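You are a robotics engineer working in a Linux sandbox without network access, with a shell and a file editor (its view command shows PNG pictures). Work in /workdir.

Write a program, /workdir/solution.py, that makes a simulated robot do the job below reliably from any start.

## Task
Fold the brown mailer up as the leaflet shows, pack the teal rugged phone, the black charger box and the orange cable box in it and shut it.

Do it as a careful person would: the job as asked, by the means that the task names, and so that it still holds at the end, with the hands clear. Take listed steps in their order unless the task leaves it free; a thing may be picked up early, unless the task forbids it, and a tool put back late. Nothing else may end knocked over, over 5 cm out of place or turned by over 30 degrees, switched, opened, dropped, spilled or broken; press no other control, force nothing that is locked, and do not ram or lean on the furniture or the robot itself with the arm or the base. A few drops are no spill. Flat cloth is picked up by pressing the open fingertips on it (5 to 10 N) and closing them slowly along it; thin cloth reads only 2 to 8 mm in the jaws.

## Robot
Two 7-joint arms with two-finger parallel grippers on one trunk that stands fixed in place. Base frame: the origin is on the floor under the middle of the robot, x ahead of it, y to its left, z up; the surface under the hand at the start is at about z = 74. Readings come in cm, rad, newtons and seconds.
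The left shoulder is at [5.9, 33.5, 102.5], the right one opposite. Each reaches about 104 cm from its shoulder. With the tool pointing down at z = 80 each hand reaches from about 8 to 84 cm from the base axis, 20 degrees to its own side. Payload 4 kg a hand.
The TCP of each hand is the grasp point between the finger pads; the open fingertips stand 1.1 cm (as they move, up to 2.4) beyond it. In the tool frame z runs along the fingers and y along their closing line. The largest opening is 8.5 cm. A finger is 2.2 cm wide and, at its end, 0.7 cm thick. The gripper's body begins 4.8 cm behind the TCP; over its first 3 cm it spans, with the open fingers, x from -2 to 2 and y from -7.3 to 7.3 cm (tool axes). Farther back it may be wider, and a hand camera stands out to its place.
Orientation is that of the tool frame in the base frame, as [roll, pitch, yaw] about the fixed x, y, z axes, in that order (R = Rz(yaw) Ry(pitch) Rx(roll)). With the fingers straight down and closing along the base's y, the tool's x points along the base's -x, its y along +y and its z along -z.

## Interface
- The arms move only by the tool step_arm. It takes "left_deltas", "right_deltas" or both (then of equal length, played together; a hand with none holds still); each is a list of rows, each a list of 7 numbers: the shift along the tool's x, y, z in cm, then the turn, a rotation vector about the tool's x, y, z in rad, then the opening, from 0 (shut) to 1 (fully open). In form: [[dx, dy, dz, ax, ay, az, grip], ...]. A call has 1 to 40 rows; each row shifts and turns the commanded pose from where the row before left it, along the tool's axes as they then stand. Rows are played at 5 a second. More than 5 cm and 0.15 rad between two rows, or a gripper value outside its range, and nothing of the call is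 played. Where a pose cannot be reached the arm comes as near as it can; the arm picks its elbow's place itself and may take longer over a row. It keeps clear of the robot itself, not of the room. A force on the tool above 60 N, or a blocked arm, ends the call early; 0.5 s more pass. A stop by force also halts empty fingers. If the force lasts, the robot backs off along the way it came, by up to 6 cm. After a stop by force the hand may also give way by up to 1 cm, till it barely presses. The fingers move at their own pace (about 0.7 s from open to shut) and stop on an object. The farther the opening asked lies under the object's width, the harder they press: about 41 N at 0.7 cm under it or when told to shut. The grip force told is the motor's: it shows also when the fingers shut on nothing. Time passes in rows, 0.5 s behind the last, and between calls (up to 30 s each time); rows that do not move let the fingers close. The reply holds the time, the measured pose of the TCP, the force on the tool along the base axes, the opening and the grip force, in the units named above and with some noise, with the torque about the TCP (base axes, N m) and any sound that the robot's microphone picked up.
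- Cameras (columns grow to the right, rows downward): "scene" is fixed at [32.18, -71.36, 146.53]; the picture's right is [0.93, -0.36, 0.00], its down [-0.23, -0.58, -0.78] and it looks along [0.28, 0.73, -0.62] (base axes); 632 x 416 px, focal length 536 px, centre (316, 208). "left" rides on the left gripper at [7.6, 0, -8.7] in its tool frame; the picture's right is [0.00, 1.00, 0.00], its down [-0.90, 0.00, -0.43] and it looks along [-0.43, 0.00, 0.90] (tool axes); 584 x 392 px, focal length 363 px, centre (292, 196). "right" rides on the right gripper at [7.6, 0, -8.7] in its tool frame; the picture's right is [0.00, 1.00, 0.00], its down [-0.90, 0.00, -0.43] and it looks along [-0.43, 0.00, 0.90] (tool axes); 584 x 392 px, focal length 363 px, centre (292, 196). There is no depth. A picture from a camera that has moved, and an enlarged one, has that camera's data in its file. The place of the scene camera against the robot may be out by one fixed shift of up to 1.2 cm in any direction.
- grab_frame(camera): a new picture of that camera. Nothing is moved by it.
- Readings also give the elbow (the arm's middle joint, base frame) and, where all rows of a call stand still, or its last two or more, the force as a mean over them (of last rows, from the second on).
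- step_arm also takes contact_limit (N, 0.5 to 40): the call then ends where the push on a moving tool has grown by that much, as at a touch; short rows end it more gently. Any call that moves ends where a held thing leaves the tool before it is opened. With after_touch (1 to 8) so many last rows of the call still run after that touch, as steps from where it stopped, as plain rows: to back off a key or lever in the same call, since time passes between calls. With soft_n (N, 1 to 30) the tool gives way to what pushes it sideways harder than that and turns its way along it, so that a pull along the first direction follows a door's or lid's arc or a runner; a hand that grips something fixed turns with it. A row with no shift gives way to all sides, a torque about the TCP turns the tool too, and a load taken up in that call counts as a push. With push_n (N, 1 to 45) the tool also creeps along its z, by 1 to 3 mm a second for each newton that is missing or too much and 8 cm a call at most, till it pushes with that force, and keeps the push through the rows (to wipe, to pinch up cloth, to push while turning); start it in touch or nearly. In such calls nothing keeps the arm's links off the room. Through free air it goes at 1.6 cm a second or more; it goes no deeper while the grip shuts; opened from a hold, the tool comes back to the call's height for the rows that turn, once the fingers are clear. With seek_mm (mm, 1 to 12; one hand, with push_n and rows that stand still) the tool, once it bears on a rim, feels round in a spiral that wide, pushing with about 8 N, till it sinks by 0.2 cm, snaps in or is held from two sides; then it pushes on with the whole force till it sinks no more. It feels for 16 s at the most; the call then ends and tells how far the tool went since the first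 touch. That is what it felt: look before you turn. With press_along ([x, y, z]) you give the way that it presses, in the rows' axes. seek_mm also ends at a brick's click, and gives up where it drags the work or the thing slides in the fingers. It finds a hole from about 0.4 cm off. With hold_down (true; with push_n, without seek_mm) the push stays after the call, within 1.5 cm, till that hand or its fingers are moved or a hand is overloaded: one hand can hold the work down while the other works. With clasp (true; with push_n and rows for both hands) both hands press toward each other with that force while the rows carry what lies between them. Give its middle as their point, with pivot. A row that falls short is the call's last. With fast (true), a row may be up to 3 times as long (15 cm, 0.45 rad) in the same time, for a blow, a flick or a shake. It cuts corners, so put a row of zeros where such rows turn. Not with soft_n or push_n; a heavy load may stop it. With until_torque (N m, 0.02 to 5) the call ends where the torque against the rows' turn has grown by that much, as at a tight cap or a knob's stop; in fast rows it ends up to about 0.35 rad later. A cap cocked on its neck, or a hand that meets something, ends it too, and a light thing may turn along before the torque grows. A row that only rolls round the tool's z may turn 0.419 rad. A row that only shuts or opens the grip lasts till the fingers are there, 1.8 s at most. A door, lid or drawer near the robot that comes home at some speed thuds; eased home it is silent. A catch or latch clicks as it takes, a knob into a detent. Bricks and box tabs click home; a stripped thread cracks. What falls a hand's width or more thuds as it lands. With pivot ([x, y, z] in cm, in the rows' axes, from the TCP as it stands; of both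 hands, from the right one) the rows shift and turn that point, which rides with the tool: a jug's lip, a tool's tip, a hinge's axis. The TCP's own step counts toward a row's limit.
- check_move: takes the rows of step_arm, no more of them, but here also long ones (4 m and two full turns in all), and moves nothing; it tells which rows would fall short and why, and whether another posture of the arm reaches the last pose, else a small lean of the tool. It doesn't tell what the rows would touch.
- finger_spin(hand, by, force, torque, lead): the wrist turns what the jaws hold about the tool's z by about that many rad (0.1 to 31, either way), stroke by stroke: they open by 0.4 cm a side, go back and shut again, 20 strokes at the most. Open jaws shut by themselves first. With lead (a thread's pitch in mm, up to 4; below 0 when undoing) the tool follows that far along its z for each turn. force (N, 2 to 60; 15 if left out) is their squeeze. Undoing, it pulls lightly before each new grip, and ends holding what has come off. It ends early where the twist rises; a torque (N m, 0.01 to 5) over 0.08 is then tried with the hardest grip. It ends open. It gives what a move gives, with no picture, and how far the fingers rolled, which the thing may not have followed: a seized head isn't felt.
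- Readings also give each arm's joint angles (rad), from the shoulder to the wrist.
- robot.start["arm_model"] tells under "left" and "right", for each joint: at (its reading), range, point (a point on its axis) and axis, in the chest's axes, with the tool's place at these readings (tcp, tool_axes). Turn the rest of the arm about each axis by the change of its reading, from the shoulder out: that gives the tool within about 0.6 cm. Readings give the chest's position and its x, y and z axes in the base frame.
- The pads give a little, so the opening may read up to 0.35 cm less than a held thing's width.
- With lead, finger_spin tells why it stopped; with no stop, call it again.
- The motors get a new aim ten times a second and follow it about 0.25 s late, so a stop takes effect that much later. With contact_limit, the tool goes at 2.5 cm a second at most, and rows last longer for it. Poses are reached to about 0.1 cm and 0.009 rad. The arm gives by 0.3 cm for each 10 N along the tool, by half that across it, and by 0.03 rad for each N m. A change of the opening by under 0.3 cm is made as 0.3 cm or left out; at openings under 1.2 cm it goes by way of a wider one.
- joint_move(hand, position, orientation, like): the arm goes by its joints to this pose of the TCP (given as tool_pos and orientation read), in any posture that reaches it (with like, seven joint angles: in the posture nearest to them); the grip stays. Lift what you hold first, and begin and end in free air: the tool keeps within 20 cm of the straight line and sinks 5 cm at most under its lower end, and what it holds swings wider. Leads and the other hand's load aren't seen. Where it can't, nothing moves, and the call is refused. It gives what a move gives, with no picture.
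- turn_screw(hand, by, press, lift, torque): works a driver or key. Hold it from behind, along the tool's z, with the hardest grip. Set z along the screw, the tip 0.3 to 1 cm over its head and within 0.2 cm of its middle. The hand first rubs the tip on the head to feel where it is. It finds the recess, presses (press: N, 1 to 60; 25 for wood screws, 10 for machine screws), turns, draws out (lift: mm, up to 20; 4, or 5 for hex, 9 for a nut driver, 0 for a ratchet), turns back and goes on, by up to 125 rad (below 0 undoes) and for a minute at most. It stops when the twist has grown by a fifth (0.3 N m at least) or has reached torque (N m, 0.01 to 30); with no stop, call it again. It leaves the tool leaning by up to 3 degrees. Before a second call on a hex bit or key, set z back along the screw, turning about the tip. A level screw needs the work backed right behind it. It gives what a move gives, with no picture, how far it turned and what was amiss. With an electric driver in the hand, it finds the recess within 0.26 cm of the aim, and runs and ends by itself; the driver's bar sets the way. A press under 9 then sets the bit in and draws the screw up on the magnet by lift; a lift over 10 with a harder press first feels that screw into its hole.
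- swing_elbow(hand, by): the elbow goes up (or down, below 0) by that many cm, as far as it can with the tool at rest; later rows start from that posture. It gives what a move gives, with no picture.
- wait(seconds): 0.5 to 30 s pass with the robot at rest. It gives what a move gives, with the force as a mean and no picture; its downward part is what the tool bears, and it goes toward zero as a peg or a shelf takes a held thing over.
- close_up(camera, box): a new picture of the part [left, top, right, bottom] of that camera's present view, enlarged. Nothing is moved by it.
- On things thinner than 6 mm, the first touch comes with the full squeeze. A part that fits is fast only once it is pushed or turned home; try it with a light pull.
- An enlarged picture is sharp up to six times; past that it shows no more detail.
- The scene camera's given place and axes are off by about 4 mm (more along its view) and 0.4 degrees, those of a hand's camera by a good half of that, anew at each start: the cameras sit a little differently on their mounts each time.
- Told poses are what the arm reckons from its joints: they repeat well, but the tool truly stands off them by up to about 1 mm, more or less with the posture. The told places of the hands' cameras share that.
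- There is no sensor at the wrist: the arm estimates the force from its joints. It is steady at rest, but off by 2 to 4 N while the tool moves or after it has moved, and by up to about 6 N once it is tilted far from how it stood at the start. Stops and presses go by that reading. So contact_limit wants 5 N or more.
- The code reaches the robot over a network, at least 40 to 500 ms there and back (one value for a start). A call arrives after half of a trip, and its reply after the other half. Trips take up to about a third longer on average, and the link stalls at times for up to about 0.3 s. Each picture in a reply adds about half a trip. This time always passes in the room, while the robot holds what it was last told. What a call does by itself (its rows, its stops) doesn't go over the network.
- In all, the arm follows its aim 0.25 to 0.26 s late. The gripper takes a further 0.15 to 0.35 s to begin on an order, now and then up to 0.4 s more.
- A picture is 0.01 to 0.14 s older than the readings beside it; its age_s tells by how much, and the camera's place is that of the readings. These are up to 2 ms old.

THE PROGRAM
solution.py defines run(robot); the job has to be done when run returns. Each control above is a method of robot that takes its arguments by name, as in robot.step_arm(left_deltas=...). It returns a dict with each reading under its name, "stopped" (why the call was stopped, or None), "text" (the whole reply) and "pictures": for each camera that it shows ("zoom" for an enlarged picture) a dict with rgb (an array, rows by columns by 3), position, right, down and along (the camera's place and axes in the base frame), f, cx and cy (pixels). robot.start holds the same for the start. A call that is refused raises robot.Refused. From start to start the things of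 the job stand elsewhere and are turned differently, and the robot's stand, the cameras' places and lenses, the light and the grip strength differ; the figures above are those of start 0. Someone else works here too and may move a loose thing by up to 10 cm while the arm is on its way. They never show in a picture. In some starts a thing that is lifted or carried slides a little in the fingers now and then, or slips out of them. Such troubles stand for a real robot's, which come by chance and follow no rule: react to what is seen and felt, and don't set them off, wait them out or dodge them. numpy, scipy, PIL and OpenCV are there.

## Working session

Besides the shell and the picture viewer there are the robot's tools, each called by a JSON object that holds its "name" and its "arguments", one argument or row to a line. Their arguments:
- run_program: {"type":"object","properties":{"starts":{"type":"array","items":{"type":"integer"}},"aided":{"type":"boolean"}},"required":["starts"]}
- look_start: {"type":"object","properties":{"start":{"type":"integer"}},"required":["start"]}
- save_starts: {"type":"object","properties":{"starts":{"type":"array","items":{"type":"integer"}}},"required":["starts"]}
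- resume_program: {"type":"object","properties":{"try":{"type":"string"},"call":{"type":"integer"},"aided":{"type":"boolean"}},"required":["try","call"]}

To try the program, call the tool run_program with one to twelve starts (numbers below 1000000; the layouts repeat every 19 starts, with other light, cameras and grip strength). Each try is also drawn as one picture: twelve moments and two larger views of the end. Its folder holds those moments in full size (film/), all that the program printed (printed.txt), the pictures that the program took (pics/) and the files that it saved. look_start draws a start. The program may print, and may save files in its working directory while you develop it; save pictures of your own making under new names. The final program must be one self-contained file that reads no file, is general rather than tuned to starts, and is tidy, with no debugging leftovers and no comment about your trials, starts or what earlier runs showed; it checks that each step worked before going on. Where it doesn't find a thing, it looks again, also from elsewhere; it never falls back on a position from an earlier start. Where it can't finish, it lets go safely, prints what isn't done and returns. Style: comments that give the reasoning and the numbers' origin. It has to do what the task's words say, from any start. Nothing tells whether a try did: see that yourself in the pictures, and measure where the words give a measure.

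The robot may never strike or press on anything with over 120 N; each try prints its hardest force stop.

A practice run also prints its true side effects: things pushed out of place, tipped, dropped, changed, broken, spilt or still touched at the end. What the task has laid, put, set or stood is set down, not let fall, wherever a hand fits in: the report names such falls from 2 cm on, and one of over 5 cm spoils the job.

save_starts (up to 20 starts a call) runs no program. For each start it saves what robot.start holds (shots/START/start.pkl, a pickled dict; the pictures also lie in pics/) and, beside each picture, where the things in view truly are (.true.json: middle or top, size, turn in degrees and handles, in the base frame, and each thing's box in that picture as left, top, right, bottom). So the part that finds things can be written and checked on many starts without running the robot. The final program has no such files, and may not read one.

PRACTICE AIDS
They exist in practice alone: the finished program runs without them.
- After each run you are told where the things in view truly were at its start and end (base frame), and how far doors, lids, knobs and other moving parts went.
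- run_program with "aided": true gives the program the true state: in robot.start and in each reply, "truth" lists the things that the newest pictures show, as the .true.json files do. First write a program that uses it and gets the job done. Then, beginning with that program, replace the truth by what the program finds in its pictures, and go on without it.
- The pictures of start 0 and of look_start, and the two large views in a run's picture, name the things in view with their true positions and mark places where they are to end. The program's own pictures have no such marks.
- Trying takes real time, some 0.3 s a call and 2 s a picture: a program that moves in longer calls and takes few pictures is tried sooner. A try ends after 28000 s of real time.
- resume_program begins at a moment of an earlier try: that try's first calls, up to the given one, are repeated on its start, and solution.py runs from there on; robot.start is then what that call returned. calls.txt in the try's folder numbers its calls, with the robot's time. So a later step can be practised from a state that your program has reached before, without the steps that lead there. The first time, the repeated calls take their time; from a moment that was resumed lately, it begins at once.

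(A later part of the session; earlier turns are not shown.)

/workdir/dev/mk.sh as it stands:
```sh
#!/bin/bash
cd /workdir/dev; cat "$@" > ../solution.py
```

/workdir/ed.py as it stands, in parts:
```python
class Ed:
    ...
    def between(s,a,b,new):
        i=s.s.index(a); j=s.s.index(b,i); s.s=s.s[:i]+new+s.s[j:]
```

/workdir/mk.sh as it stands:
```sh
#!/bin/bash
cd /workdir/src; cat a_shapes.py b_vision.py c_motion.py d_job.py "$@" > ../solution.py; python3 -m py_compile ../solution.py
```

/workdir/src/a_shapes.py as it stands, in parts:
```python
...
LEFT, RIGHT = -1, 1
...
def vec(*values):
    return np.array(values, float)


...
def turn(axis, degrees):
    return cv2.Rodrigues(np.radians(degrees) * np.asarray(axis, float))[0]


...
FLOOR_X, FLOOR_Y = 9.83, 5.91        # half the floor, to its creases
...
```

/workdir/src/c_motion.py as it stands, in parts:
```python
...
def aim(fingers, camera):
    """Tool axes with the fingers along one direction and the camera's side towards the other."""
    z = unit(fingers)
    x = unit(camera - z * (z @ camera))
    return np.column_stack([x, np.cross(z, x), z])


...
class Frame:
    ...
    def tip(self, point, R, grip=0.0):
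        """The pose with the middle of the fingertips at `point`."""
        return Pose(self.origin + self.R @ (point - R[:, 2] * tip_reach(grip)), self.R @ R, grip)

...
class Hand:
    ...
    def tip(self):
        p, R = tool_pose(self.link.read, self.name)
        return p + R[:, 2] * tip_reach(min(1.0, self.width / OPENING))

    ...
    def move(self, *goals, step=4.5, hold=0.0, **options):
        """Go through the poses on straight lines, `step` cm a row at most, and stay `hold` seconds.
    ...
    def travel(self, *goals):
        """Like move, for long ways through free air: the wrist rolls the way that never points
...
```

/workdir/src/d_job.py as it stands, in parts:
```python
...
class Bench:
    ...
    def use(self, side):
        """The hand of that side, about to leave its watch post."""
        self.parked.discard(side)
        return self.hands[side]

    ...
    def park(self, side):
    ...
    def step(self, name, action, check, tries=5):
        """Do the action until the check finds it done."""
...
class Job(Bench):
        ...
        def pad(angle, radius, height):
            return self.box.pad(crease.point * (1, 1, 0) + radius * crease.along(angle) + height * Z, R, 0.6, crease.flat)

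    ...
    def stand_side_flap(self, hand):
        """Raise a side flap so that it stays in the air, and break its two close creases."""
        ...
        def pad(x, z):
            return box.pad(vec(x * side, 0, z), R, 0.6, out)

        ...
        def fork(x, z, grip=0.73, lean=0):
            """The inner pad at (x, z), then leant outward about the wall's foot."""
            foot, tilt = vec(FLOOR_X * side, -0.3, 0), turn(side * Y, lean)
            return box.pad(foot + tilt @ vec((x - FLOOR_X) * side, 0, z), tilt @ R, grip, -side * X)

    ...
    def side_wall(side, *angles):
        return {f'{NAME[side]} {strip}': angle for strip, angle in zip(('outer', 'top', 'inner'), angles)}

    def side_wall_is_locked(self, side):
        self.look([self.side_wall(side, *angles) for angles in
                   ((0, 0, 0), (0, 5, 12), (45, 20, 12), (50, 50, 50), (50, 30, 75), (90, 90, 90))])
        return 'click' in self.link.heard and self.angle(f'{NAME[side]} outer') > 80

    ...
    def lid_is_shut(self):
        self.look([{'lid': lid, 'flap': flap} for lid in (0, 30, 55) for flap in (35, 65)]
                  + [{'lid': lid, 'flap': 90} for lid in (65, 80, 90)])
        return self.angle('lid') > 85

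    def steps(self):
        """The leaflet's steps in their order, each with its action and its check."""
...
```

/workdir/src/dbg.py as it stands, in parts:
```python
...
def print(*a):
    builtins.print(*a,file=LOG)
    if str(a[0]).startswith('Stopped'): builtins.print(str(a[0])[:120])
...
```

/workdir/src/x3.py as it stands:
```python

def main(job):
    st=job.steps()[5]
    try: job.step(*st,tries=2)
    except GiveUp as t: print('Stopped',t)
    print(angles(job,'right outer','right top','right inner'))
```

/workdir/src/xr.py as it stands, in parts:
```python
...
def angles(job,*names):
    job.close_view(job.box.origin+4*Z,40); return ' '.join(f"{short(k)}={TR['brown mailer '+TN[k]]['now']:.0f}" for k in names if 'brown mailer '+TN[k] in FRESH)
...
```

```bash
cd /workdir && cut -c1-170 runs/053_start17/log.txt | head -70
```

```text
   . 192 t407 mv<fold_side_wall L[-3.6 -1.1  0.6] F[ 0. -3. 33.] w0.00 R[19.7 -0.4 13. ] F[ 1.  1. -0.] w5.33 
   . 193 t408 mv<fold_side_wall L[-3.6 -1.1  0.6] F[ 1. -3. 33.] w0.00 R[19.4 -0.4 12.8] F[2. 0. 0.] w5.33 
   . 194 t412 mv<fold_side_wall L[-3.6 -1.1  0.6] F[ 1. -3. 32.] w0.00 R[ 9.  -0.2  5.1] F[12.  0.  8.] w4.75 
   . 195 t414 mv<fold_side_wall L[-3.6 -1.1  0.6] F[ 0. -3. 33.] w0.00 R[ 8.4 -0.2  2.1] F[ 0. -2.  4.] w6.88 stopped in r
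   NOTE 195 ['stopped in row 4 (right hand): the held thing left the tool; the commanded pose is now the measured one']
   . 196 t416 mv<fold_side_wall L[-3.6 -1.1  0.6] F[ 1. -3. 32.] w0.00 R[ 8.4 -0.2  2.1] F[ 1. -2.  5.] w6.97 stopped in r
   NOTE 196 ['stopped in row 2 (right hand): the held thing left the tool; the commanded pose is now the measured one']
   . 197 t417 mv<fold_side_wall L[-3.6 -1.1  0.6] F[ 1. -3. 32.] w0.00 R[ 8.3 -0.2  2.1] F[ 1. -1.  5.] w6.97 stopped in r
   NOTE 197 ['stopped in row 2 (right hand): the held thing left the tool; the commanded pose is now the measured one']
   . 198 t419 mv<fold_side_wall L[-3.7 -1.1  0.6] F[ 1. -3. 32.] w0.00 R[ 8.3 -0.2  2.1] F[ 1. -2.  5.] w7.00 stopped in r
   NOTE 198 ['stopped in row 2 (right hand): the held thing left the tool; the commanded pose is now the measured one']
   . 199 t420 mv<fold_side_wall L[-3.6 -1.1  0.6] F[ 1. -3. 32.] w0.00 R[ 8.8 -0.2  2.2] F[ 1. -1.  4.] w6.97 stopped in r
   NOTE 199 ['stopped in row 3 (right hand): the held thing left the tool; the commanded pose is now the measured one']
   . 200 t422 mv<fold_side_wall L[-3.6 -1.1  0.6] F[ 1. -3. 32.] w0.00 R[ 8.9 -0.2  2.2] F[ 1. -1.  4.] w6.97 stopped in r
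   NOTE 200 ['stopped in row 3 (right hand): the held thing left the tool; the commanded pose is now the measured one']
   . 201 t423 mv<fold_side_wall L[-3.6 -1.1  0.6] F[ 1. -3. 32.] w0.00 R[ 8.9 -0.2  2.2] F[ 1. -0.  3.] w6.97 stopped in r
   NOTE 201 ['stopped in row 3 (right hand): the held thing left the tool; the commanded pose is now the measured one']
   . 202 t425 mv<fold_side_wall L[-3.6 -1.1  0.6] F[ 1. -3. 32.] w0.00 R[ 8.9 -0.2  2.1] F[ 1. -0.  5.] w6.97 stopped in r
   NOTE 202 ['stopped in row 3 (right hand): the held thing left the tool; the commanded pose is now the measured one']
   . 203 t426 mv<fold_side_wall L[-3.6 -1.1  0.6] F[ 1. -2. 32.] w0.00 R[ 9.  -0.2  2.1] F[1. 0. 5.] w6.97 stopped in r
   NOTE 203 ['stopped in row 3 (right hand): the held thing left the tool; the commanded pose is now the measured one']
   . 204 t428 mv<fold_side_wall L[-3.6 -1.1  0.6] F[ 1. -3. 32.] w0.00 R[ 9.  -0.2  2.1] F[1. 1. 4.] w6.97 stopped in r
   NOTE 204 ['stopped in row 3 (right hand): the held thing left the tool; the commanded pose is now the measured one']
   . 205 t429 mv<fold_side_wall L[-3.6 -1.1  0.6] F[ 1. -3. 32.] w0.00 R[ 9.  -0.2  2.1] F[0. 1. 3.] w6.97 stopped in r
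   NOTE 205 ['stopped in row 3 (right hand): the held thing left the tool; the commanded pose is now the measured one']
   . 206 t431 mv<fold_side_wall L[-3.6 -1.1  0.6] F[ 1. -3. 32.] w0.00 R[ 9.  -0.2  2.1] F[1. 0. 3.] w7.00 stopped in r
   NOTE 206 ['stopped in row 3 (right hand): the held thing left the tool; the commanded pose is now the measured one']
   . 207 t432 mv<fold_side_wall L[-3.6 -1.1  0.6] F[ 1. -3. 32.] w0.00 R[ 9.1 -0.2  2.1] F[ 1. -2.  3.] w6.97 stopped in r
   NOTE 207 ['stopped in row 3 (right hand): the held thing left the tool; the commanded pose is now the measured one']
   . 208 t434 mv<fold_side_wall L[-3.6 -1.1  0.6] F[ 1. -3. 32.] w0.00 R[ 9.2 -0.2  2.1] F[ 0. -0.  5.] w6.97 stopped in r
   NOTE 208 ['stopped in row 3 (right hand): the held thing left the tool; the commanded pose is now the measured one']
   . 209 t435 mv<fold_side_wall L[-3.6 -1.1  0.6] F[ 1. -3. 32.] w0.00 R[ 9.1 -0.2  2.1] F[-0.  1.  4.] w6.97 stopped in r
   NOTE 209 ['stopped in row 3 (right hand): the held thing left the tool; the commanded pose is now the measured one']
   . 210 t437 mv<fold_side_wall L[-3.6 -1.1  0.6] F[ 1. -3. 32.] w0.00 R[ 9.1 -0.2  2.1] F[-1. -0.  6.] w6.97 stopped in r
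   NOTE 210 ['stopped in row 3 (right hand): the held thing left the tool; the commanded pose is now the measured one']
   . 211 t438 mv<fold_side_wall L[-3.6 -1.1  0.6] F[ 1. -3. 32.] w0.00 R[ 9.1 -0.2  2.1] F[ 0. -1.  5.] w6.97 stopped in r
   NOTE 211 ['stopped in row 3 (right hand): the held thing left the tool; the commanded pose is now the measured one']
   . 212 t440 mv<fold_side_wall L[-3.6 -1.1  0.6] F[ 1. -3. 32.] w0.00 R[ 9.1 -0.2  2.1] F[-0. -0.  7.] w6.97 stopped in r
   NOTE 212 ['stopped in row 3 (right hand): the held thing left the tool; the commanded pose is now the measured one']
   . 213 t441 mv<fold_side_wall L[-3.6 -1.1  0.6] F[ 1. -2. 32.] w0.00 R[ 9.1 -0.2  2.1] F[ 0. -0.  5.] w6.97 stopped in r
   NOTE 213 ['stopped in row 3 (right hand): the held thing left the tool; the commanded pose is now the measured one']
   . 214 t443 mv<fold_side_wall L[-3.6 -1.1  0.6] F[ 1. -3. 32.] w0.00 R[ 9.2 -0.3  2.1] F[ 1. -1.  6.] w6.97 stopped in r
   NOTE 214 ['stopped in row 3 (right hand): the held thing left the tool; the commanded pose is now the measured one']
   . 215 t444 mv<fold_side_wall L[-3.6 -1.1  0.6] F[ 1. -3. 32.] w0.00 R[ 9.1 -0.3  2.1] F[ 1. -1.  6.] w6.97 stopped in r
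   NOTE 215 ['stopped in row 3 (right hand): the held thing left the tool; the commanded pose is now the measured one']
   . 216 t446 mv<fold_side_wall L[-3.6 -1.1  0.6] F[ 1. -2. 32.] w0.00 R[ 9.2 -0.2  2.1] F[ 1. -0.  7.] w6.97 stopped in r
   NOTE 216 ['stopped in row 3 (right hand): the held thing left the tool; the commanded pose is now the measured one']
   . 217 t447 mv<fold_side_wall L[-3.6 -1.1  0.6] F[ 1. -3. 32.] w0.00 R[ 9.2 -0.3  2.1] F[ 1. -1.  5.] w6.97 stopped in r
   NOTE 217 ['stopped in row 3 (right hand): the held thing left the tool; the commanded pose is now the measured one']
   . 218 t449 mv<fold_side_wall L[-3.6 -1.1  0.6] F[ 1. -3. 32.] w0.00 R[ 9.1 -0.2  2. ] F[ 1. -2.  4.] w7.00 stopped in r
   NOTE 218 ['stopped in row 3 (right hand): the held thing left the tool; the commanded pose is now the measured one']
   . 219 t450 mv<fold_side_wall L[-3.6 -1.1  0.6] F[ 1. -3. 32.] w0.00 R[ 9.1 -0.3  2. ] F[ 0. -0.  4.] w7.00 stopped in r
   NOTE 219 ['stopped in row 3 (right hand): the held thing left the tool; the commanded pose is now the measured one']
   . 220 t452 mv<fold_side_wall L[-3.6 -1.1  0.6] F[ 1. -3. 33.] w0.00 R[ 9.1 -0.2  2. ] F[-0. -1.  6.] w7.00 stopped in r
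   NOTE 220 ['stopped in row 3 (right hand): the held thing left the tool; the commanded pose is now the measured one']
   . 221 t453 mv<fold_side_wall L[-3.6 -1.1  0.6] F[ 1. -3. 33.] w0.00 R[ 9.1 -0.2  2. ] F[-1.  1.  5.] w6.97 stopped in r
   NOTE 221 ['stopped in row 3 (right hand): the held thing left the tool; the commanded pose is now the measured one']
   . 222 t455 mv<fold_side_wall L[-3.6 -1.1  0.6] F[ 1. -3. 32.] w0.00 R[ 9.1 -0.2  2. ] F[-1. -1.  3.] w7.00 stopped in r
   NOTE 222 ['stopped in row 3 (right hand): the held thing left the tool; the commanded pose is now the measured one']
   . 223 t456 mv<fold_side_wall L[-3.6 -1.1  0.6] F[ 1. -3. 33.] w0.00 R[ 9.4 -0.3  7.3] F[-0.  0. -2.] w3.20 stopped in r
   NOTE 223 ['stopped in row 2 (right hand): the held thing left the tool; the commanded pose is now the measured one']
   . 224 t457 mv<fold_side_wall L[-3.6 -1.1  0.6] F[ 1. -2. 33.] w0.00 R[ 9.5 -0.3 12.1] F[-0.  1.  0.] w2.52 
   . 225 t458 mv<fold_side_wall L[-3.6 -1.1  0.6] F[ 0. -3. 33.] w0.00 R[ 9.4 -0.6  7.6] F[0. 1. 0.] w0.00 
   . 226 t460 mv<lower L[-3.6 -1.1  0.6] F[ 1. -3. 32.] w0.00 R[ 9.5 -0.6  6.6] F[ 0. -0.  2.] w0.00 stopped in r
   . 227 t462 press<fold_side_wall L[-3.7 -1.1  0.6] F[ 1. -2. 32.] w0.00 R[ 9.5 -0.5  6.5] F[ 3. -4. 25.] w0.00 
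   . 228 t463 lift_off<fold_side_wall L[-3.7 -1.1  0.6] F[ 1. -3. 32.] w0.00 R[ 9.5 -0.5  9.4] F[ 0. -0. -1.] w0.00 
   . 229 t465 mv<fold_side_wall L[-3.7 -1.1  0.6] F[ 1. -3. 32.] w0.00 R[22.  -5.  15.9] F[-1. -0. -1.] w0.00 
   . 230 t476 jump<park L[-3.7 -1.   0.6] F[ 1. -3. 32.] w0.00 R[28.8 -0.9 23.9] F[ 1.  1. -2.] w0.00 
   . 231 t478 mv<grip L[-3.7 -1.   0.6] F[ 0. -3. 33.] w0.00 R[29.4 -0.9 25.1] F[ 0.  1. -1.] w8.51 
#233 t478 look (48.3 -4.0 -88) err -0.0 0.0 -0 front=90/89 back=90/91 lo=90/90 lt=90/81 li=90/98 lfe=90/90 lbe=90/90 ro=50/54 rt=30/29 ri=75/82 rfe=90/92 rbe=90 rw=0/10 q
```

```bash
cd /workdir && cp /tmp/d_job_051.py src/d_job.py && python3 - <<'E'
from ed import Ed
with Ed('d_job') as e:
    e.between("""            # The inner finger rolls the flap's end over, which also brings the wall upright.
""","""        for grip in (0.5, 0.35, 0.25, 0.17, 0, 0.3):""","""            # The inner finger rolls the flap's end over, which also brings the wall upright.
            roll = [(22, 13), (21.5, 7.5), (19, 7.5), (17, 9), (14, 10.5), (10.8, 11), (9.3, 10.7), (7.7, 9.8),
                    (6.5, 8.4), (6, 6.9), (6.1, 5.5), (6.4, 4.2), (6.4, 3), (6.4, 1.8), (6.4, 0.7)]
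        else:
            # A wall that did not lock has sprung out by 40 degrees, its flap square to it. It is taken as
            # it leans and stood up; the pad would not slide on the flap, so it follows the arc of its end.
            hand.travel(fork(4.9, 14, 0.8, 40))
            roll = [(4.9, 8, 0.8, 40), (4.9, 5.9, 0.8, 40), *[(4.9, 5.8, 0.66, lean) for lean in (30, 20, 10, 0)],
                    (5.2, 4.6, 0.62), (5.8, 3.6, 0.56), (6.6, 2.8, 0.5), (6.9, 1.8, 0.5), (6.9, 0.7, 0.5)]
        self.state.update(self.side_wall(side, 50, 50, 50))
        hand.move(*[fork(*way) for way in roll])
""")
E
sed -n '/def fold_side_wall/,/def side_wall(/p' src/d_job.py; cat ed.py;  ./mk.sh dbg.py xr.py x3.py
```

```text
    def fold_side_wall(self, side):
        self.link.heard = ''
        self.pin(-side, -3.5 * side, -1)
        # The ears rise into the side wall's way if the front or back wall leans by more than 6 degrees.
        for _ in range(3):
            if min(self.angle('front'), self.angle('back')) < 85:
                self.erect_walls(side)
                self.look(choices('front', 87, 80, 72), choices('back', 87, 80, 72))
        hand, box, R = self.use(side), self.box, aim(vec(0, 0.08, -1), -Y)

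        def fork(x, z, grip=0.73, lean=0):
            """The inner pad at (x, z), then leant outward about the wall's foot."""
            foot, tilt = vec(FLOOR_X * side, -0.3, 0), turn(side * Y, lean)
            return box.pad(foot + tilt @ vec((x - FLOOR_X) * side, 0, z), tilt @ R, grip, -side * X)

        if self.angle(f'{hand.name} inner') < 40:
            self.stand_side_flap(hand)
            # The inner finger rolls the flap's end over, which also brings the wall upright.
            roll = [(22, 13), (21.5, 7.5), (19, 7.5), (17, 9), (14, 10.5), (10.8, 11), (9.3, 10.7), (7.7, 9.8),
                    (6.5, 8.4), (6, 6.9), (6.1, 5.5), (6.4, 4.2), (6.4, 3), (6.4, 1.8), (6.4, 0.7)]
        else:
            # A wall that did not lock has sprung out by 40 degrees, its flap square to it. It is taken as
            # it leans and stood up; the pad would not slide on the flap, so it follows the arc of its end.
            hand.travel(fork(4.9, 14, 0.8, 40))
            roll = [(4.9, 8, 0.8, 40), (4.9, 5.9, 0.8, 40), *[(4.9, 5.8, 0.66, lean) for lean in (30, 20, 10, 0)],
                    (5.2, 4.6, 0.62), (5.8, 3.6, 0.56), (6.6, 2.8, 0.5), (6.9, 1.8, 0.5), (6.9, 0.7, 0.5)]
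        self.state.update(self.side_wall(side, 50, 50, 50))
        hand.move(*[fork(*way) for way in roll])
        for grip in (0.5, 0.35, 0.25, 0.17, 0, 0.3):
            hand.move(box.tip(vec(9.5 * side, -0.3, 0.7), R, grip), hold=0.4)
        hand.move(box.tip(vec(9.5 * side, -0.3, 12), R, 0.3))
        # A push on the wall's top squares it and snaps its two tabs into the floor's slots.
        hand.move(box.tip(vec(9.45 * side, -0.5, 12), R), box.tip(vec(9.45 * side, -0.5, WALL_TOP + 1), R))
        hand.lower(1.6)
        hand.press(25, seconds=1.6)
        hand.lift_off(4 * Z)
        hand.move(box.tip(vec(22 * side, -5, 16), R))
        self.state.update(self.side_wall(side, 90, 90, 90), front=89, back=89)
        self.park(side)

    @staticmethod
    def side_wall(side, *angles):
class Ed:
    def __init__(s,n): s.p=f'/workdir/src/{n}.py' if '/' not in n else n; s.s=open(s.p).read()
    def __enter__(s): return s
    def __exit__(s,t,*a):
        if t is None: open(s.p,'w').write(s.s)
    def rep(s,a,b):
        assert s.s.count(a)==1,(s.s.count(a),a); s.s=s.s.replace(a,b)
    def between(s,a,b,new):
        i=s.s.index(a); j=s.s.index(b,i); s.s=s.s[:i]+new+s.s[j:]
```

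{"name": "resume_program", "arguments": {
  "try": "040_start17",
  "call": 189,
  "aided": true
}}

```text
start 17: the program ran to its end; ended at 489 s after 41 calls; force stops 0; side effects: mailer is still touched; mailer front is still touched; picture: runs/054_start17/film.png
truly, at the start (base frame, cm): brown mailer middle [42.5, -5.8, 74.1], turned -86.0 degrees; teal rugged phone middle [55.8, 17.8, 74.8], turned 27.0 degrees; brown mailer inside top [42.9, -5.8, 74.3], turned -86.0 degrees; black charger box middle [63.3, -24.7, 75.3], turned 176.0 degrees; orange cable box middle [49.5, -37.5, 74.9], turned 96.0 degrees; brown mailer left wall top middle [41.3, 10.7, 74.1], turned to -0.0 degrees (shut 90.0, open 0.0); brown mailer left outer wall middle [41.5, 7.2, 74.1], turned to -0.0 degrees (shut 90.0, open 0.0); brown mailer left inner wall middle [41.0, 14.1, 74.1], turned to 0.0 degrees (shut 90.0, open 0.0); brown mailer right inner wall middle [44.0, -25.6, 74.1], turned to 0.0 degrees (shut 90.0, open 0.0); brown mailer left back ear middle [50.5, 7.0, 74.1], turned to 0.0 degrees (shut 90.0, open 0.0); brown mailer right wall top middle [43.8, -22.2, 74.1], turned to 0.0 degrees (shut 90.0, open 0.0); brown mailer right outer wall middle [43.5, -18.7, 74.1], turned to -0.0 degrees (shut 90.0, open 0.0); brown mailer left front ear middle [32.7, 5.6, 74.1], turned to -0.0 degrees (shut 90.0, open 0.0); brown mailer right back ear middle [52.3, -17.2, 74.1], turned to -0.0 degrees (shut 90.0, open 0.0); brown mailer left lid wing middle [59.6, 6.6, 74.1], turned to 0.0 degrees (shut 90.0, open 0.0); brown mailer right front ear middle [34.5, -18.5, 74.1], turned to -0.0 degrees (shut 90.0, open 0.0)
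truly, at the end (base frame, cm): brown mailer middle [48.3, -4.0, 74.1], turned -88.0 degrees; teal rugged phone middle [56.5, 18.1, 74.8], turned 23.0 degrees; black charger box middle [63.3, -24.7, 75.3], turned 176.0 degrees; orange cable box middle [49.5, -37.5, 74.9], turned 96.0 degrees; brown mailer left inner wall middle [48.0, 5.1, 77.5], turned to 98.3 degrees (shut 90.0, open 0.0); brown mailer left outer wall middle [48.0, 5.8, 77.3], turned to 89.6 degrees (shut 90.0, open 0.0); brown mailer left front ear middle [44.7, 5.4, 77.2], turned to 89.5 degrees (shut 90.0, open 0.0); brown mailer left wall top middle [48.0, 5.5, 80.5], turned to 81.0 degrees (shut 90.0, open 0.0); brown mailer left back ear middle [51.4, 5.6, 77.2], turned to 89.5 degrees (shut 90.0, open 0.0); brown mailer front wall middle [42.3, -4.2, 77.3], turned to 88.8 degrees (shut 90.0, open 0.0); brown mailer back wall middle [54.3, -3.9, 77.3], turned to 88.6 degrees (shut 90.0, open 0.0); brown mailer lid middle [54.4, -3.9, 86.2], turned to 0.3 degrees (shut 90.0, open 0.0); brown mailer left lid wing middle [54.1, 7.2, 86.3], turned to 1.0 degrees (shut 90.0, open 0.0); brown mailer right front ear middle [45.2, -13.5, 77.2], turned to 92.2 degrees (shut 90.0, open 0.0); brown mailer right inner wall middle [48.6, -15.1, 80.8], turned to 77.5 degrees (shut 90.0, open 0.0); brown mailer right outer wall middle [48.6, -15.9, 76.6], turned to 50.9 degrees (shut 90.0, open 0.0)
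truly, parts that move: brown mailer left wall top turns from 90 (shut) to 0 (open) degrees: -0 at the start, -0 to 81 on the way, 81 at the end; brown mailer left outer wall turns from 90 (shut) to 0 (open) degrees: -0 at the start, -0 to 89.6 on the way, 89.6 at the end; brown mailer left inner wall turns from 90 (shut) to 0 (open) degrees: 0 at the start, 0 to 98.3 on the way, 98.3 at the end; brown mailer right inner wall turns from 90 (shut) to 0 (open) degrees: 0 at the start, 0 to 127.8 on the way, 77.5 at the end; brown mailer left back ear turns from 90 (shut) to 0 (open) degrees: 0 at the start, 0 to 89.5 on the way, 89.5 at the end; brown mailer right wall top turns from 90 (shut) to 0 (open) degrees: 0 at the start, 0 to 57.9 on the way, 30.5 at the end; brown mailer right outer wall turns from 90 (shut) to 0 (open) degrees: -0 at the start, -0 to 90.5 on the way, 50.9 at the end; brown mailer left front ear turns from 90 (shut) to 0 (open) degrees: -0 at the start, -0 to 89.5 on the way, 89.5 at the end
Stopped
```

```bash
cd /workdir && grep -v NOTE runs/054_start17/log.txt | cut -c1-170 | head -40
```

```text
   . 192 t407 mv<fold_side_wall L[-3.6 -1.1  0.6] F[ 0. -3. 33.] w0.00 R[17.9 -0.4 11.9] F[ 1.  1. -1.] w6.84 
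   . 193 t408 mv<fold_side_wall L[-3.6 -1.1  0.6] F[ 1. -3. 32.] w0.00 R[17.6 -0.4 11.7] F[ 1. -0. -0.] w6.84 
   . 194 t412 mv<fold_side_wall L[-3.6 -1.1  0.6] F[ 1. -3. 33.] w0.00 R[ 9.1 -0.3  0.7] F[-0.  1.  1.] w4.25 
   . 195 t413 mv<fold_side_wall L[-3.6 -1.1  0.6] F[ 1. -3. 32.] w0.00 R[ 9.5 -0.3  0.7] F[-2. -0. -1.] w4.28 
   . 196 t414 mv<fold_side_wall L[-3.6 -1.1  0.6] F[ 1. -3. 32.] w0.00 R[ 9.5 -0.3  0.6] F[-2.  2. -1.] w3.01 
   . 197 t416 mv<fold_side_wall L[-3.6 -1.1  0.6] F[ 1. -3. 32.] w0.00 R[ 9.4 -0.3  0.6] F[-3.  1. -1.] w2.16 
   . 198 t417 mv<fold_side_wall L[-3.6 -1.1  0.6] F[ 1. -3. 32.] w0.00 R[ 9.4 -0.3  0.6] F[-3.  1. -2.] w1.51 
   . 199 t419 mv<fold_side_wall L[-3.6 -1.1  0.6] F[ 1. -3. 32.] w0.00 R[ 9.6 -0.3  0.6] F[ 1.  1. -1.] w0.92 
   . 200 t420 mv<fold_side_wall L[-3.6 -1.1  0.6] F[ 1. -3. 33.] w0.00 R[ 9.5 -0.3  0.7] F[-2. -1.  1.] w2.56 
   . 201 t422 mv<fold_side_wall L[-3.6 -1.1  0.6] F[ 1. -3. 32.] w0.00 R[ 9.5 -0.4 12. ] F[ 0.  0. -1.] w2.52 
   . 202 t423 mv<fold_side_wall L[-3.6 -1.1  0.6] F[ 1. -3. 33.] w0.00 R[ 9.4 -0.5  7.5] F[-1. -0. -0.] w0.00 
   . 203 t425 mv<lower L[-3.6 -1.1  0.6] F[ 1. -3. 33.] w0.00 R[ 9.5 -0.6  6.7] F[1. 1. 1.] w0.00 stopped in r
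   . 204 t427 press<fold_side_wall L[-3.6 -1.1  0.6] F[ 1. -2. 32.] w0.00 R[ 9.4 -0.6  6.6] F[ 5. -4. 26.] w0.00 
   . 205 t428 lift_off<fold_side_wall L[-3.6 -1.1  0.6] F[ 1. -3. 32.] w0.00 R[ 9.5 -0.5  9.3] F[ 1.  1. -1.] w0.00 
   . 206 t430 mv<fold_side_wall L[-3.6 -1.1  0.6] F[ 1. -3. 33.] w0.00 R[22.  -4.9 16. ] F[-1.  1. -0.] w0.00 
   . 207 t441 jump<park L[-3.6 -1.1  0.6] F[ 1. -3. 32.] w0.00 R[28.9 -0.8 23.8] F[ 1. -0. -1.] w0.00 
   . 208 t442 mv<grip L[-3.6 -1.1  0.6] F[ 1. -3. 33.] w0.00 R[29.5 -0.8 25. ] F[ 1. -0. -1.] w8.51 
#210 t442 look (48.3 -4.0 -88) err -0.0 0.1 -0 front=90/89 back=89/88 lo=90/90 lt=90/81 li=90/98 lfe=90/90 lbe=90/90 ro=50/51 rt=30/30 ri=75/78 rfe=90/92 rbe=90 rw=0/9 q0
   . 211 t452 mv<fold_side_wall L[-3.6 -1.1  0.6] F[ 1. -3. 33.] w0.00 R[18.  -0.4 12. ] F[ 1. -0.  0.] w6.80 
   . 212 t454 mv<fold_side_wall L[-3.6 -1.1  0.6] F[ 1. -3. 33.] w0.00 R[17.6 -0.4 11.7] F[ 1.  1. -0.] w6.80 
   . 213 t457 mv<fold_side_wall L[-3.6 -1.1  0.6] F[ 0. -3. 33.] w0.00 R[ 9.  -0.3  0.7] F[ 1. -0.  1.] w4.28 
   . 214 t459 mv<fold_side_wall L[-3.6 -1.1  0.6] F[ 1. -3. 32.] w0.00 R[ 9.5 -0.3  0.7] F[-2. -0. -1.] w4.32 
   . 215 t460 mv<fold_side_wall L[-3.6 -1.1  0.6] F[ 1. -3. 32.] w0.00 R[ 9.5 -0.3  0.6] F[-2. -1. -0.] w3.04 
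   . 216 t461 mv<fold_side_wall L[-3.6 -1.1  0.6] F[ 1. -3. 32.] w0.00 R[ 9.4 -0.3  0.7] F[-3. -0. -2.] w2.20 
   . 217 t463 mv<fold_side_wall L[-3.6 -1.1  0.6] F[ 1. -3. 32.] w0.00 R[ 9.4 -0.3  0.7] F[-2.  0. -2.] w1.57 
   . 218 t465 mv<fold_side_wall L[-3.6 -1.1  0.6] F[ 0. -3. 32.] w0.00 R[ 9.6 -0.3  0.7] F[ 2. -1. -2.] w0.92 
   . 219 t466 mv<fold_side_wall L[-3.6 -1.1  0.6] F[ 1. -3. 32.] w0.00 R[ 9.5 -0.3  0.7] F[-1. -1. -0.] w2.56 
   . 220 t468 mv<fold_side_wall L[-3.6 -1.1  0.6] F[ 1. -3. 32.] w0.00 R[ 9.5 -0.3 12.1] F[-1. -0. -1.] w2.52 
   . 221 t469 mv<fold_side_wall L[-3.6 -1.1  0.6] F[ 0. -3. 32.] w0.00 R[ 9.4 -0.6  7.5] F[ 0.  1. -0.] w0.00 
   . 222 t471 mv<lower L[-3.6 -1.1  0.6] F[ 0. -3. 32.] w0.00 R[ 9.5 -0.6  6.6] F[-0.  1.  2.] w0.00 stopped in r
   . 223 t473 press<fold_side_wall L[-3.6 -1.1  0.6] F[ 1. -2. 32.] w0.00 R[ 9.4 -0.6  6.5] F[ 3. -5. 26.] w0.00 
   . 224 t474 lift_off<fold_side_wall L[-3.6 -1.1  0.6] F[ 1. -3. 32.] w0.00 R[ 9.5 -0.5  9.3] F[-0.  1. -2.] w0.00 
   . 225 t476 mv<fold_side_wall L[-3.6 -1.1  0.6] F[ 0. -3. 32.] w0.00 R[21.9 -5.  16. ] F[ 1.  1. -1.] w0.00 
   . 226 t487 jump<park L[-3.6 -1.   0.6] F[ 0. -3. 32.] w0.00 R[28.8 -0.8 23.8] F[ 1. -0. -2.] w0.00 
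   . 227 t488 mv<grip L[-3.6 -1.   0.6] F[ 0. -3. 32.] w0.00 R[29.4 -0.8 25. ] F[ 1. -1.  0.] w8.51 
#229 t488 look (48.3 -3.9 -88) err 0.0 0.1 -0 q0.78
Stopped locking the right wall did not work
ro=51 ri=78
```

```bash
cd /workdir && cp /tmp/d_job_051.py src/d_job.py && python3 - <<'E'
from ed import Ed
with Ed('d_job') as e:
    e.between("""        else:
            # A wall that did not lock has sprung""","""        for grip in (0.5, 0.35, 0.25, 0.17, 0, 0.3):""","""            down = [(6.4, z) for z in (4.2, 3, 1.8, 0.7)]
        else:
            # A wall that did not lock has sprung out by 40 degrees, its flap square to it. It is taken as
            # it leans and stood up; the pad would not slide on the flap, so it follows the arc of its end.
            hand.travel(fork(4.9, 14, 0.8, 40))
            hand.move(fork(4.9, 8, 0.8, 40), fork(4.9, 5.9, 0.8, 40), *[fork(4.9, 5.8, 0.66, lean) for lean in (30, 20, 10, 0)])
            down = [(5.2, 4.6, 0.62), (5.8, 3.6, 0.56), (6.6, 2.8, 0.5), (6.9, 1.8, 0.5), (6.9, 0.7, 0.5)]
        self.state.update(self.side_wall(side, 50, 50, 50))
        hand.move(*[fork(*way) for way in down])
""")
E
python3 res.py 051 36 125 1
cat > src/x3.py <<'E'

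def main(job):
    side=LEFT
    hand, box, R = job.use(side), job.box, aim(vec(0, 0.08, -1), -Y)
    def fork(x, z, grip=0.73, lean=0):
        foot, tilt = vec(FLOOR_X * side, -0.3, 0), turn(side * Y, lean)
        return box.pad(foot + tilt @ vec((x - FLOOR_X) * side, 0, z), tilt @ R, grip, -side * X)
    job.stand_side_flap(hand)
    hand.move(*[fork(*way) for way in ((22, 13), (21.5, 7.5), (19, 7.5), (17, 9), (14, 10.5), (10.8, 11),(9.3, 10.7), (7.7, 9.8), (6.5, 8.4), (6, 6.9), (6.1, 5.5))])
    hand.move(*[fork(6.4,z) for z in (4.2,3,1.8,.7)])
    hand.move(box.tip(vec(9.5 * side, -0.3, 0.7), R, .5), hold=0.4)
    hand.move(box.tip(vec(9.5 * side, -0.3, 13), R, .5), box.tip(vec(22 * side, -5, 16), R))
    job.state.update(job.side_wall(side, 90, 90, 90), front=89, back=89); job.park(side)
    print(job.side_wall_is_locked(side), angles(job,'left outer','left top','left inner'))
    st=job.steps()[4]
    try: job.step(*st,tries=2)
    except GiveUp as t: print('Stopped',t)
    print(angles(job,'left outer','left top','left inner'))
E
./mk.sh dbg.py xr.py x3.py
```

```text
125 {'x': 47.93, 'y': -3.69, 'yaw': -88.51, 'front': 90.87, 'left front ear': 90.0, 'right front ear': 90.0, 'back': 88.22, 'left back ear': 90.0, 'right back ear': 90.0}
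```

{"name": "resume_program", "arguments": {
  "try": "051_start36",
  "call": 125,
  "aided": true
}}

```text
start 36: the program ran to its end; ended at 399 s after 40 calls; force stops 0; side effects: mailer is still touched; picture: runs/055_start36/film.png
truly, at the start (base frame, cm): brown mailer middle [42.5, -5.8, 74.1], turned -86.0 degrees; teal rugged phone middle [55.8, 17.8, 74.8], turned 27.0 degrees; brown mailer inside top [42.9, -5.8, 74.3], turned -86.0 degrees; black charger box middle [63.3, -24.7, 75.3], turned 176.0 degrees; orange cable box middle [49.5, -37.5, 74.9], turned 96.0 degrees; brown mailer right inner wall middle [44.0, -25.6, 74.1], turned to 0.0 degrees (shut 90.0, open 0.0); brown mailer right wall top middle [43.8, -22.2, 74.1], turned to 0.0 degrees (shut 90.0, open 0.0); brown mailer right back ear middle [52.3, -17.2, 74.1], turned to -0.0 degrees (shut 90.0, open 0.0); brown mailer left wall top middle [41.3, 10.7, 74.1], turned to -0.0 degrees (shut 90.0, open 0.0); brown mailer left outer wall middle [41.5, 7.2, 74.1], turned to -0.0 degrees (shut 90.0, open 0.0); brown mailer left inner wall middle [41.0, 14.1, 74.1], turned to 0.0 degrees (shut 90.0, open 0.0); brown mailer right outer wall middle [43.5, -18.7, 74.1], turned to -0.0 degrees (shut 90.0, open 0.0); brown mailer left back ear middle [50.5, 7.0, 74.1], turned to 0.0 degrees (shut 90.0, open 0.0); brown mailer right lid wing middle [61.3, -15.4, 74.1], turned to 0.0 degrees (shut 90.0, open 0.0); brown mailer left front ear middle [32.7, 5.6, 74.1], turned to -0.0 degrees (shut 90.0, open 0.0); brown mailer left lid wing middle [59.6, 6.6, 74.1], turned to 0.0 degrees (shut 90.0, open 0.0)
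truly, at the end (base frame, cm): brown mailer middle [48.0, -3.7, 74.1], turned -89.0 degrees; teal rugged phone middle [56.4, 18.0, 74.8], turned 23.0 degrees; brown mailer inside top [48.4, -3.7, 74.3], turned -89.0 degrees; black charger box middle [63.3, -24.7, 75.3], turned 176.0 degrees; orange cable box middle [49.5, -37.5, 74.9], turned 96.0 degrees; brown mailer right front ear middle [44.9, -13.0, 77.2], turned to 95.9 degrees (shut 90.0, open 0.0); brown mailer front wall middle [42.1, -3.9, 77.3], turned to 89.6 degrees (shut 90.0, open 0.0); brown mailer right back ear middle [51.6, -13.3, 77.3], turned to 85.7 degrees (shut 90.0, open 0.0); brown mailer back wall middle [54.0, -3.6, 77.3], turned to 88.0 degrees (shut 90.0, open 0.0); brown mailer right outer wall middle [48.3, -16.7, 74.2], turned to 0.1 degrees (shut 90.0, open 0.0); brown mailer lid middle [54.2, -3.6, 86.2], turned to 1.2 degrees (shut 90.0, open 0.0); brown mailer right wall top middle [48.4, -20.2, 74.2], turned to 0.2 degrees (shut 90.0, open 0.0); brown mailer left inner wall middle [47.8, 5.4, 77.4], turned to 89.8 degrees (shut 90.0, open 0.0); brown mailer right lid wing middle [54.5, -14.6, 86.3], turned to -1.2 degrees (shut 90.0, open 0.0); brown mailer left outer wall middle [47.8, 6.1, 77.3], turned to 89.6 degrees (shut 90.0, open 0.0); brown mailer left wall top middle [47.8, 5.8, 80.5], turned to 89.5 degrees (shut 90.0, open 0.0)
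truly, parts that move: brown mailer right inner wall turns from 90 (shut) to 0 (open) degrees: 0 at the start, 0 to 0.2 on the way, 0.1 at the end; brown mailer right wall top turns from 90 (shut) to 0 (open) degrees: 0 at the start, -0.1 to 0.2 on the way, 0.2 at the end; brown mailer right back ear turns from 90 (shut) to 0 (open) degrees: -0 at the start, -27.8 to 155 on the way, 85.7 at the end; brown mailer left wall top turns from 90 (shut) to 0 (open) degrees: -0 at the start, -0.4 to 98.7 on the way, 89.5 at the end; brown mailer left outer wall turns from 90 (shut) to 0 (open) degrees: -0 at the start, -0.1 to 90.4 on the way, 89.6 at the end; brown mailer left inner wall turns from 90 (shut) to 0 (open) degrees: 0 at the start, 0 to 108 on the way, 89.8 at the end; brown mailer right outer wall turns from 90 (shut) to 0 (open) degrees: -0 at the start, -0 to 0.1 on the way, 0.1 at the end; brown mailer left back ear turns from 90 (shut) to 0 (open) degrees: 0 at the start, -30.9 to 156.7 on the way, 89.5 at the end
```

```bash
cd /workdir && grep -v NOTE runs/055_start36/log.txt | cut -c1-190 | tail -42
```

```text
   . 128 t306 mv<lift_edge L[-21.4   0.    9.9] F[-2.  0.  1.] w5.08 R[ 3.2 -1.   0.6] F[ 1. -3. 31.] w0.00 
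   . 129 t308 mv<lift_edge L[-21.    0.    9.2] F[-1.  1.  1.] w5.08 R[ 3.2 -1.   0.6] F[ 1. -3. 32.] w0.00 
   . 130 t309 mv<lift_edge L[-20.9  -0.1   0.9] F[-1. -0.  0.] w5.08 R[ 3.2 -1.   0.6] F[ 1. -3. 32.] w0.00 
   . 131 t311 mv<lower L[-21.   -0.1   0.3] F[-1.  0.  2.] w5.08 R[ 3.2 -1.   0.6] F[ 1. -3. 32.] w0.00 stopped in r
   . 132 t312 mv<lift_edge L[-20.1   0.1   0.3] F[-17.  -2.   5.] w5.31 R[ 3.2 -1.   0.6] F[ 1. -3. 31.] w0.00 
   . 133 t315 mv<lift_edge L[-18.5   0.    4.5] F[-14.  -3.   6.] w5.28 R[ 3.2 -0.9  0.6] F[ 1. -3. 31.] w0.00 
   . 134 t316 mv<lift_edge L[-20.9   0.    3.5] F[0. 1. 0.] w5.08 R[ 3.2 -1.   0.6] F[ 2. -3. 32.] w0.00 
   . 135 t321 mv<stand_side_flap L[-19.4   0.   13.3] F[-0. -1.  0.] w5.08 R[ 3.2 -0.9  0.6] F[ 0. -2. 31.] w0.00 
   . 136 t325 mv<main L[-9.1 -0.3  5.6] F[-2. -1.  4.] w6.21 R[ 3.2 -0.9  0.6] F[ 1. -2. 31.] w0.00 
   . 137 t326 mv<main L[-9.4 -0.3  0.7] F[-0. -0.  2.] w6.21 R[ 3.2 -0.9  0.6] F[ 1. -2. 31.] w0.00 
   . 138 t328 mv<main L[-9.2 -0.3  0.8] F[ 1. -0.  0.] w4.29 R[ 3.2 -0.9  0.6] F[ 1. -2. 31.] w0.00 
   . 139 t331 mv<main L[-21.9  -5.   16. ] F[ 1. -1.  0.] w0.00 R[ 3.2 -0.9  0.6] F[ 1. -2. 31.] w0.00 
   . 140 t341 jump<park L[-28.9   0.7  23.9] F[-1. -1.  0.] w0.00 R[ 3.2 -0.9  0.6] F[ 1. -2. 31.] w0.00 
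   . 141 t343 mv<grip L[-29.5   0.7  25.1] F[-1. -1.  0.] w8.53 R[ 3.2 -0.9  0.6] F[ 1. -2. 31.] w0.00 
#143 t343 look (47.9 -3.6 -88) err -0.1 0.2 1 front=90/90 back=88/87 lo=50/49 lt=50/98 li=50/30 lfe=90/89 lbe=90/87 rfe=90/96 rbe=90/86 q0.94
False lo=49
   . 145 t354 mv<fold_side_wall L[-17.8  -0.2  11.9] F[-2.  0.  2.] w6.79 R[ 3.2 -1.   0.6] F[ 0. -2. 31.] w0.00 
   . 146 t355 mv<fold_side_wall L[-17.6  -0.2  11.6] F[-3. -0.  2.] w6.79 R[ 3.2 -1.   0.6] F[ 0. -2. 31.] w0.00 
   . 147 t358 mv<fold_side_wall L[-7.7 -0.3  5.7] F[-1. -1.  1.] w5.60 R[ 3.2 -0.9  0.6] F[ 1. -2. 31.] w0.00 
   . 148 t361 mv<fold_side_wall L[-9.  -0.3  0.7] F[ 0. -1.  0.] w4.23 R[ 3.2 -0.9  0.6] F[ 0. -2. 31.] w0.00 
   . 149 t362 mv<fold_side_wall L[-9.2 -0.3  0.7] F[ 4. -1. -1.] w4.29 R[ 3.2 -0.9  0.6] F[ 0. -2. 31.] w0.00 
   . 150 t364 mv<fold_side_wall L[-9.  -0.3  0.9] F[ 6. -1.  0.] w3.13 R[ 3.2 -0.9  0.6] F[ 0. -2. 31.] w0.00 
   . 151 t366 mv<fold_side_wall L[-8.9 -0.3  0.9] F[ 7. -0.  0.] w2.23 R[ 3.2 -0.9  0.6] F[-0. -2. 30.] w0.00 
   . 152 t367 mv<fold_side_wall L[-9.1 -0.3  1. ] F[ 5. -0.  2.] w1.68 R[ 3.2 -0.9  0.6] F[-1. -2. 30.] w0.00 
   . 153 t370 mv<fold_side_wall L[-9.5 -0.2  0.9] F[ 1. -3.  4.] w0.93 R[ 3.2 -0.9  0.6] F[-1. -2. 30.] w0.00 
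   . 154 t372 mv<fold_side_wall L[-9.5 -0.2  0.7] F[-1. -1.  0.] w2.52 R[ 3.2 -0.9  0.6] F[-1. -2. 31.] w0.00 
   . 155 t374 mv<fold_side_wall L[-9.5 -0.3 11.9] F[-0. -0.  1.] w2.52 R[ 3.2 -0.9  0.6] F[-1. -2. 30.] w0.00 
   . 156 t376 mv<fold_side_wall L[-9.5 -0.5  7.5] F[-2.  0.  0.] w0.00 R[ 3.2 -0.9  0.6] F[-1. -2. 31.] w0.00 
   . 157 t378 mv<lower L[-9.5 -0.5  6.7] F[-1.  1.  2.] w0.00 R[ 3.2 -0.9  0.6] F[-1. -2. 31.] w0.00 stopped in r
   heard 157 click, click
   . 158 t381 press<fold_side_wall L[-9.4 -0.5  6.6] F[-4. -4. 24.] w0.00 R[ 3.2 -0.9  0.6] F[-1. -2. 30.] w0.00 
   . 159 t383 lift_off<fold_side_wall L[-9.5 -0.4  9.4] F[ 1. -1. -0.] w0.00 R[ 3.2 -0.9  0.6] F[-1. -2. 31.] w0.00 
   . 160 t385 mv<fold_side_wall L[-22.   -5.1  16. ] F[ 1.  0. -1.] w0.00 R[ 3.2 -0.9  0.6] F[-0. -2. 31.] w0.00 
   . 161 t395 jump<park L[-28.9   0.9  23.8] F[-1. -1. -1.] w0.00 R[ 3.2 -0.9  0.6] F[-1. -2. 30.] w0.00 
   . 162 t397 mv<grip L[-29.4   0.8  25. ] F[-1. -1. -1.] w8.53 R[ 3.2 -0.9  0.6] F[-1. -2. 31.] w0.00 
#164 t397 look (48.0 -3.7 -88) err -0.0 0.0 1 lo=90/90 lt=90/90 li=90/90 lbe=90/90 q0.93
lo=90 li=90
```

```bash
cd /workdir && python3 res.py 040 7 344
cat > src/x3.py <<'E'

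def main(job):
    print(job.lid_is_shut(), angles(job,'lid','flap','back','left wing','right wing'))
    st=job.steps()[12]
    try: job.step(*st,tries=3)
    except GiveUp as t: print('Stopped',t)
    print(angles(job,'lid','flap','back','left wing','right wing'))
E
./mk.sh dbg.py xr.py x3.py
```

```text
344 {'x': 51.98, 'y': -3.92, 'yaw': -88.84, 'front': 89.0, 'left front ear': 90.0, 'right front ear': 90.0, 'back': 89.0, 'left back ear': 90.0, 'right back ear': 90.0, 'left outer': 90.0, 'left top': 90.0, 'left inner': 90.0, 'right outer': 90.0, 'right top': 90.0, 'right inner': 90.0, 'lid': 57.27, 'right wing': 97.15, 'left wing': 86.89, 'flap': 89.85}
```

{"name": "resume_program", "arguments": {
  "try": "040_start7",
  "call": 344,
  "aided": true
}}

```text
start 7: the program ran to its end; ended at 810 s after 91 calls; force stops 0; side effects: none; picture: runs/056_start7/film.png
truly, at the start (base frame, cm): brown mailer middle [42.7, -8.1, 74.1], turned -71.0 degrees; teal rugged phone middle [41.2, 28.7, 74.8], turned 176.0 degrees; brown mailer inside top [43.1, -7.9, 74.3], turned -71.0 degrees; black charger box middle [45.3, -39.8, 75.3], turned -149.0 degrees; orange cable box middle [69.4, -39.6, 74.9], turned 149.0 degrees; brown mailer right inner wall middle [49.2, -26.9, 74.1], turned to 0.0 degrees (shut 90.0, open 0.0); brown mailer right wall top middle [48.0, -23.7, 74.1], turned to 0.0 degrees (shut 90.0, open 0.0); brown mailer right outer wall middle [46.9, -20.4, 74.1], turned to -0.0 degrees (shut 90.0, open 0.0); brown mailer right front ear middle [38.2, -22.4, 74.1], turned to -0.0 degrees (shut 90.0, open 0.0); brown mailer left back ear middle [47.2, 6.3, 74.1], turned to 0.0 degrees (shut 90.0, open 0.0); brown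 mailer right back ear middle [55.1, -16.6, 74.1], turned to -0.0 degrees (shut 90.0, open 0.0); brown mailer left wall top middle [37.3, 7.5, 74.1], turned to -0.0 degrees (shut 90.0, open 0.0); brown mailer left inner wall middle [36.2, 10.8, 74.1], turned to 0.0 degrees (shut 90.0, open 0.0); brown mailer left outer wall middle [38.5, 4.2, 74.1], turned to -0.0 degrees (shut 90.0, open 0.0); brown mailer left lid wing middle [56.1, 8.2, 74.1], turned to 0.0 degrees (shut 90.0, open 0.0); brown mailer back wall middle [51.3, -5.1, 74.1], turned to -0.0 degrees (shut 90.0, open 0.0)
truly, at the end (base frame, cm): brown mailer middle [52.7, -3.6, 74.1], turned -89.0 degrees; teal rugged phone middle [51.6, -3.9, 75.1], turned 1.0 degrees; orange cable box middle [52.4, -7.0, 76.8], turned -88.0 degrees; brown mailer left lid wing middle [52.3, 5.2, 81.8], turned to 88.2 degrees (shut 90.0, open 0.0); black cased phone middle [62.6, 42.5, 79.7], turned -90.0 degrees; brown mailer left wall top middle [52.5, 5.9, 80.5], turned to 81.8 degrees (shut 90.0, open 0.0); brown mailer right lid wing middle [52.6, -12.3, 81.8], turned to 89.0 degrees (shut 90.0, open 0.0); brown mailer right wall top middle [52.8, -13.1, 80.5], turned to 82.5 degrees (shut 90.0, open 0.0); brown mailer left outer wall middle [52.5, 6.3, 77.3], turned to 89.6 degrees (shut 90.0, open 0.0); blue narrow plug middle [43.2, 40.3, 74.4], turned -90.0 degrees; brown mailer left inner wall middle [52.5, 5.5, 77.4], turned to 97.4 degrees (shut 90.0, open 0.0); brown mailer right outer wall middle [52.8, -13.4, 77.3], turned to 89.6 degrees (shut 90.0, open 0.0); brown mailer left front ear middle [49.3, 5.9, 77.1], turned to 89.5 degrees (shut 90.0, open 0.0); brown mailer right inner wall middle [52.8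, -12.7, 77.4], turned to 96.7 degrees (shut 90.0, open 0.0); blue wide plug middle [43.2, 44.7, 74.4], turned -90.0 degrees; brown mailer tuck flap middle [46.3, -3.7, 87.3], turned to 26.3 degrees (shut 90.0, open 0.0)
truly, parts that move: brown mailer right inner wall turns from 90 (shut) to 0 (open) degrees: 0 at the start, 0 to 101.6 on the way, 96.7 at the end; brown mailer right wall top turns from 90 (shut) to 0 (open) degrees: 0 at the start, -0.1 to 98.6 on the way, 82.5 at the end; brown mailer right outer wall turns from 90 (shut) to 0 (open) degrees: -0 at the start, -0.1 to 90.4 on the way, 89.6 at the end; brown mailer right front ear turns from 90 (shut) to 0 (open) degrees: -0 at the start, -34.5 to 162.1 on the way, 89.5 at the end; brown mailer left back ear turns from 90 (shut) to 0 (open) degrees: 0 at the start, -29.5 to 158.9 on the way, 89.5 at the end; brown mailer right back ear turns from 90 (shut) to 0 (open) degrees: -0 at the start, -27.8 to 157.5 on the way, 89.5 at the end; brown mailer left wall top turns from 90 (shut) to 0 (open) degrees: -0 at the start, -0.2 to 98.2 on the way, 81.8 at the end; brown mailer left inner wall turns from 90 (shut) to 0 (open) degrees: 0 at the start, 0 to 110.1 on the way, 97.4 at the end
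Stopped
```

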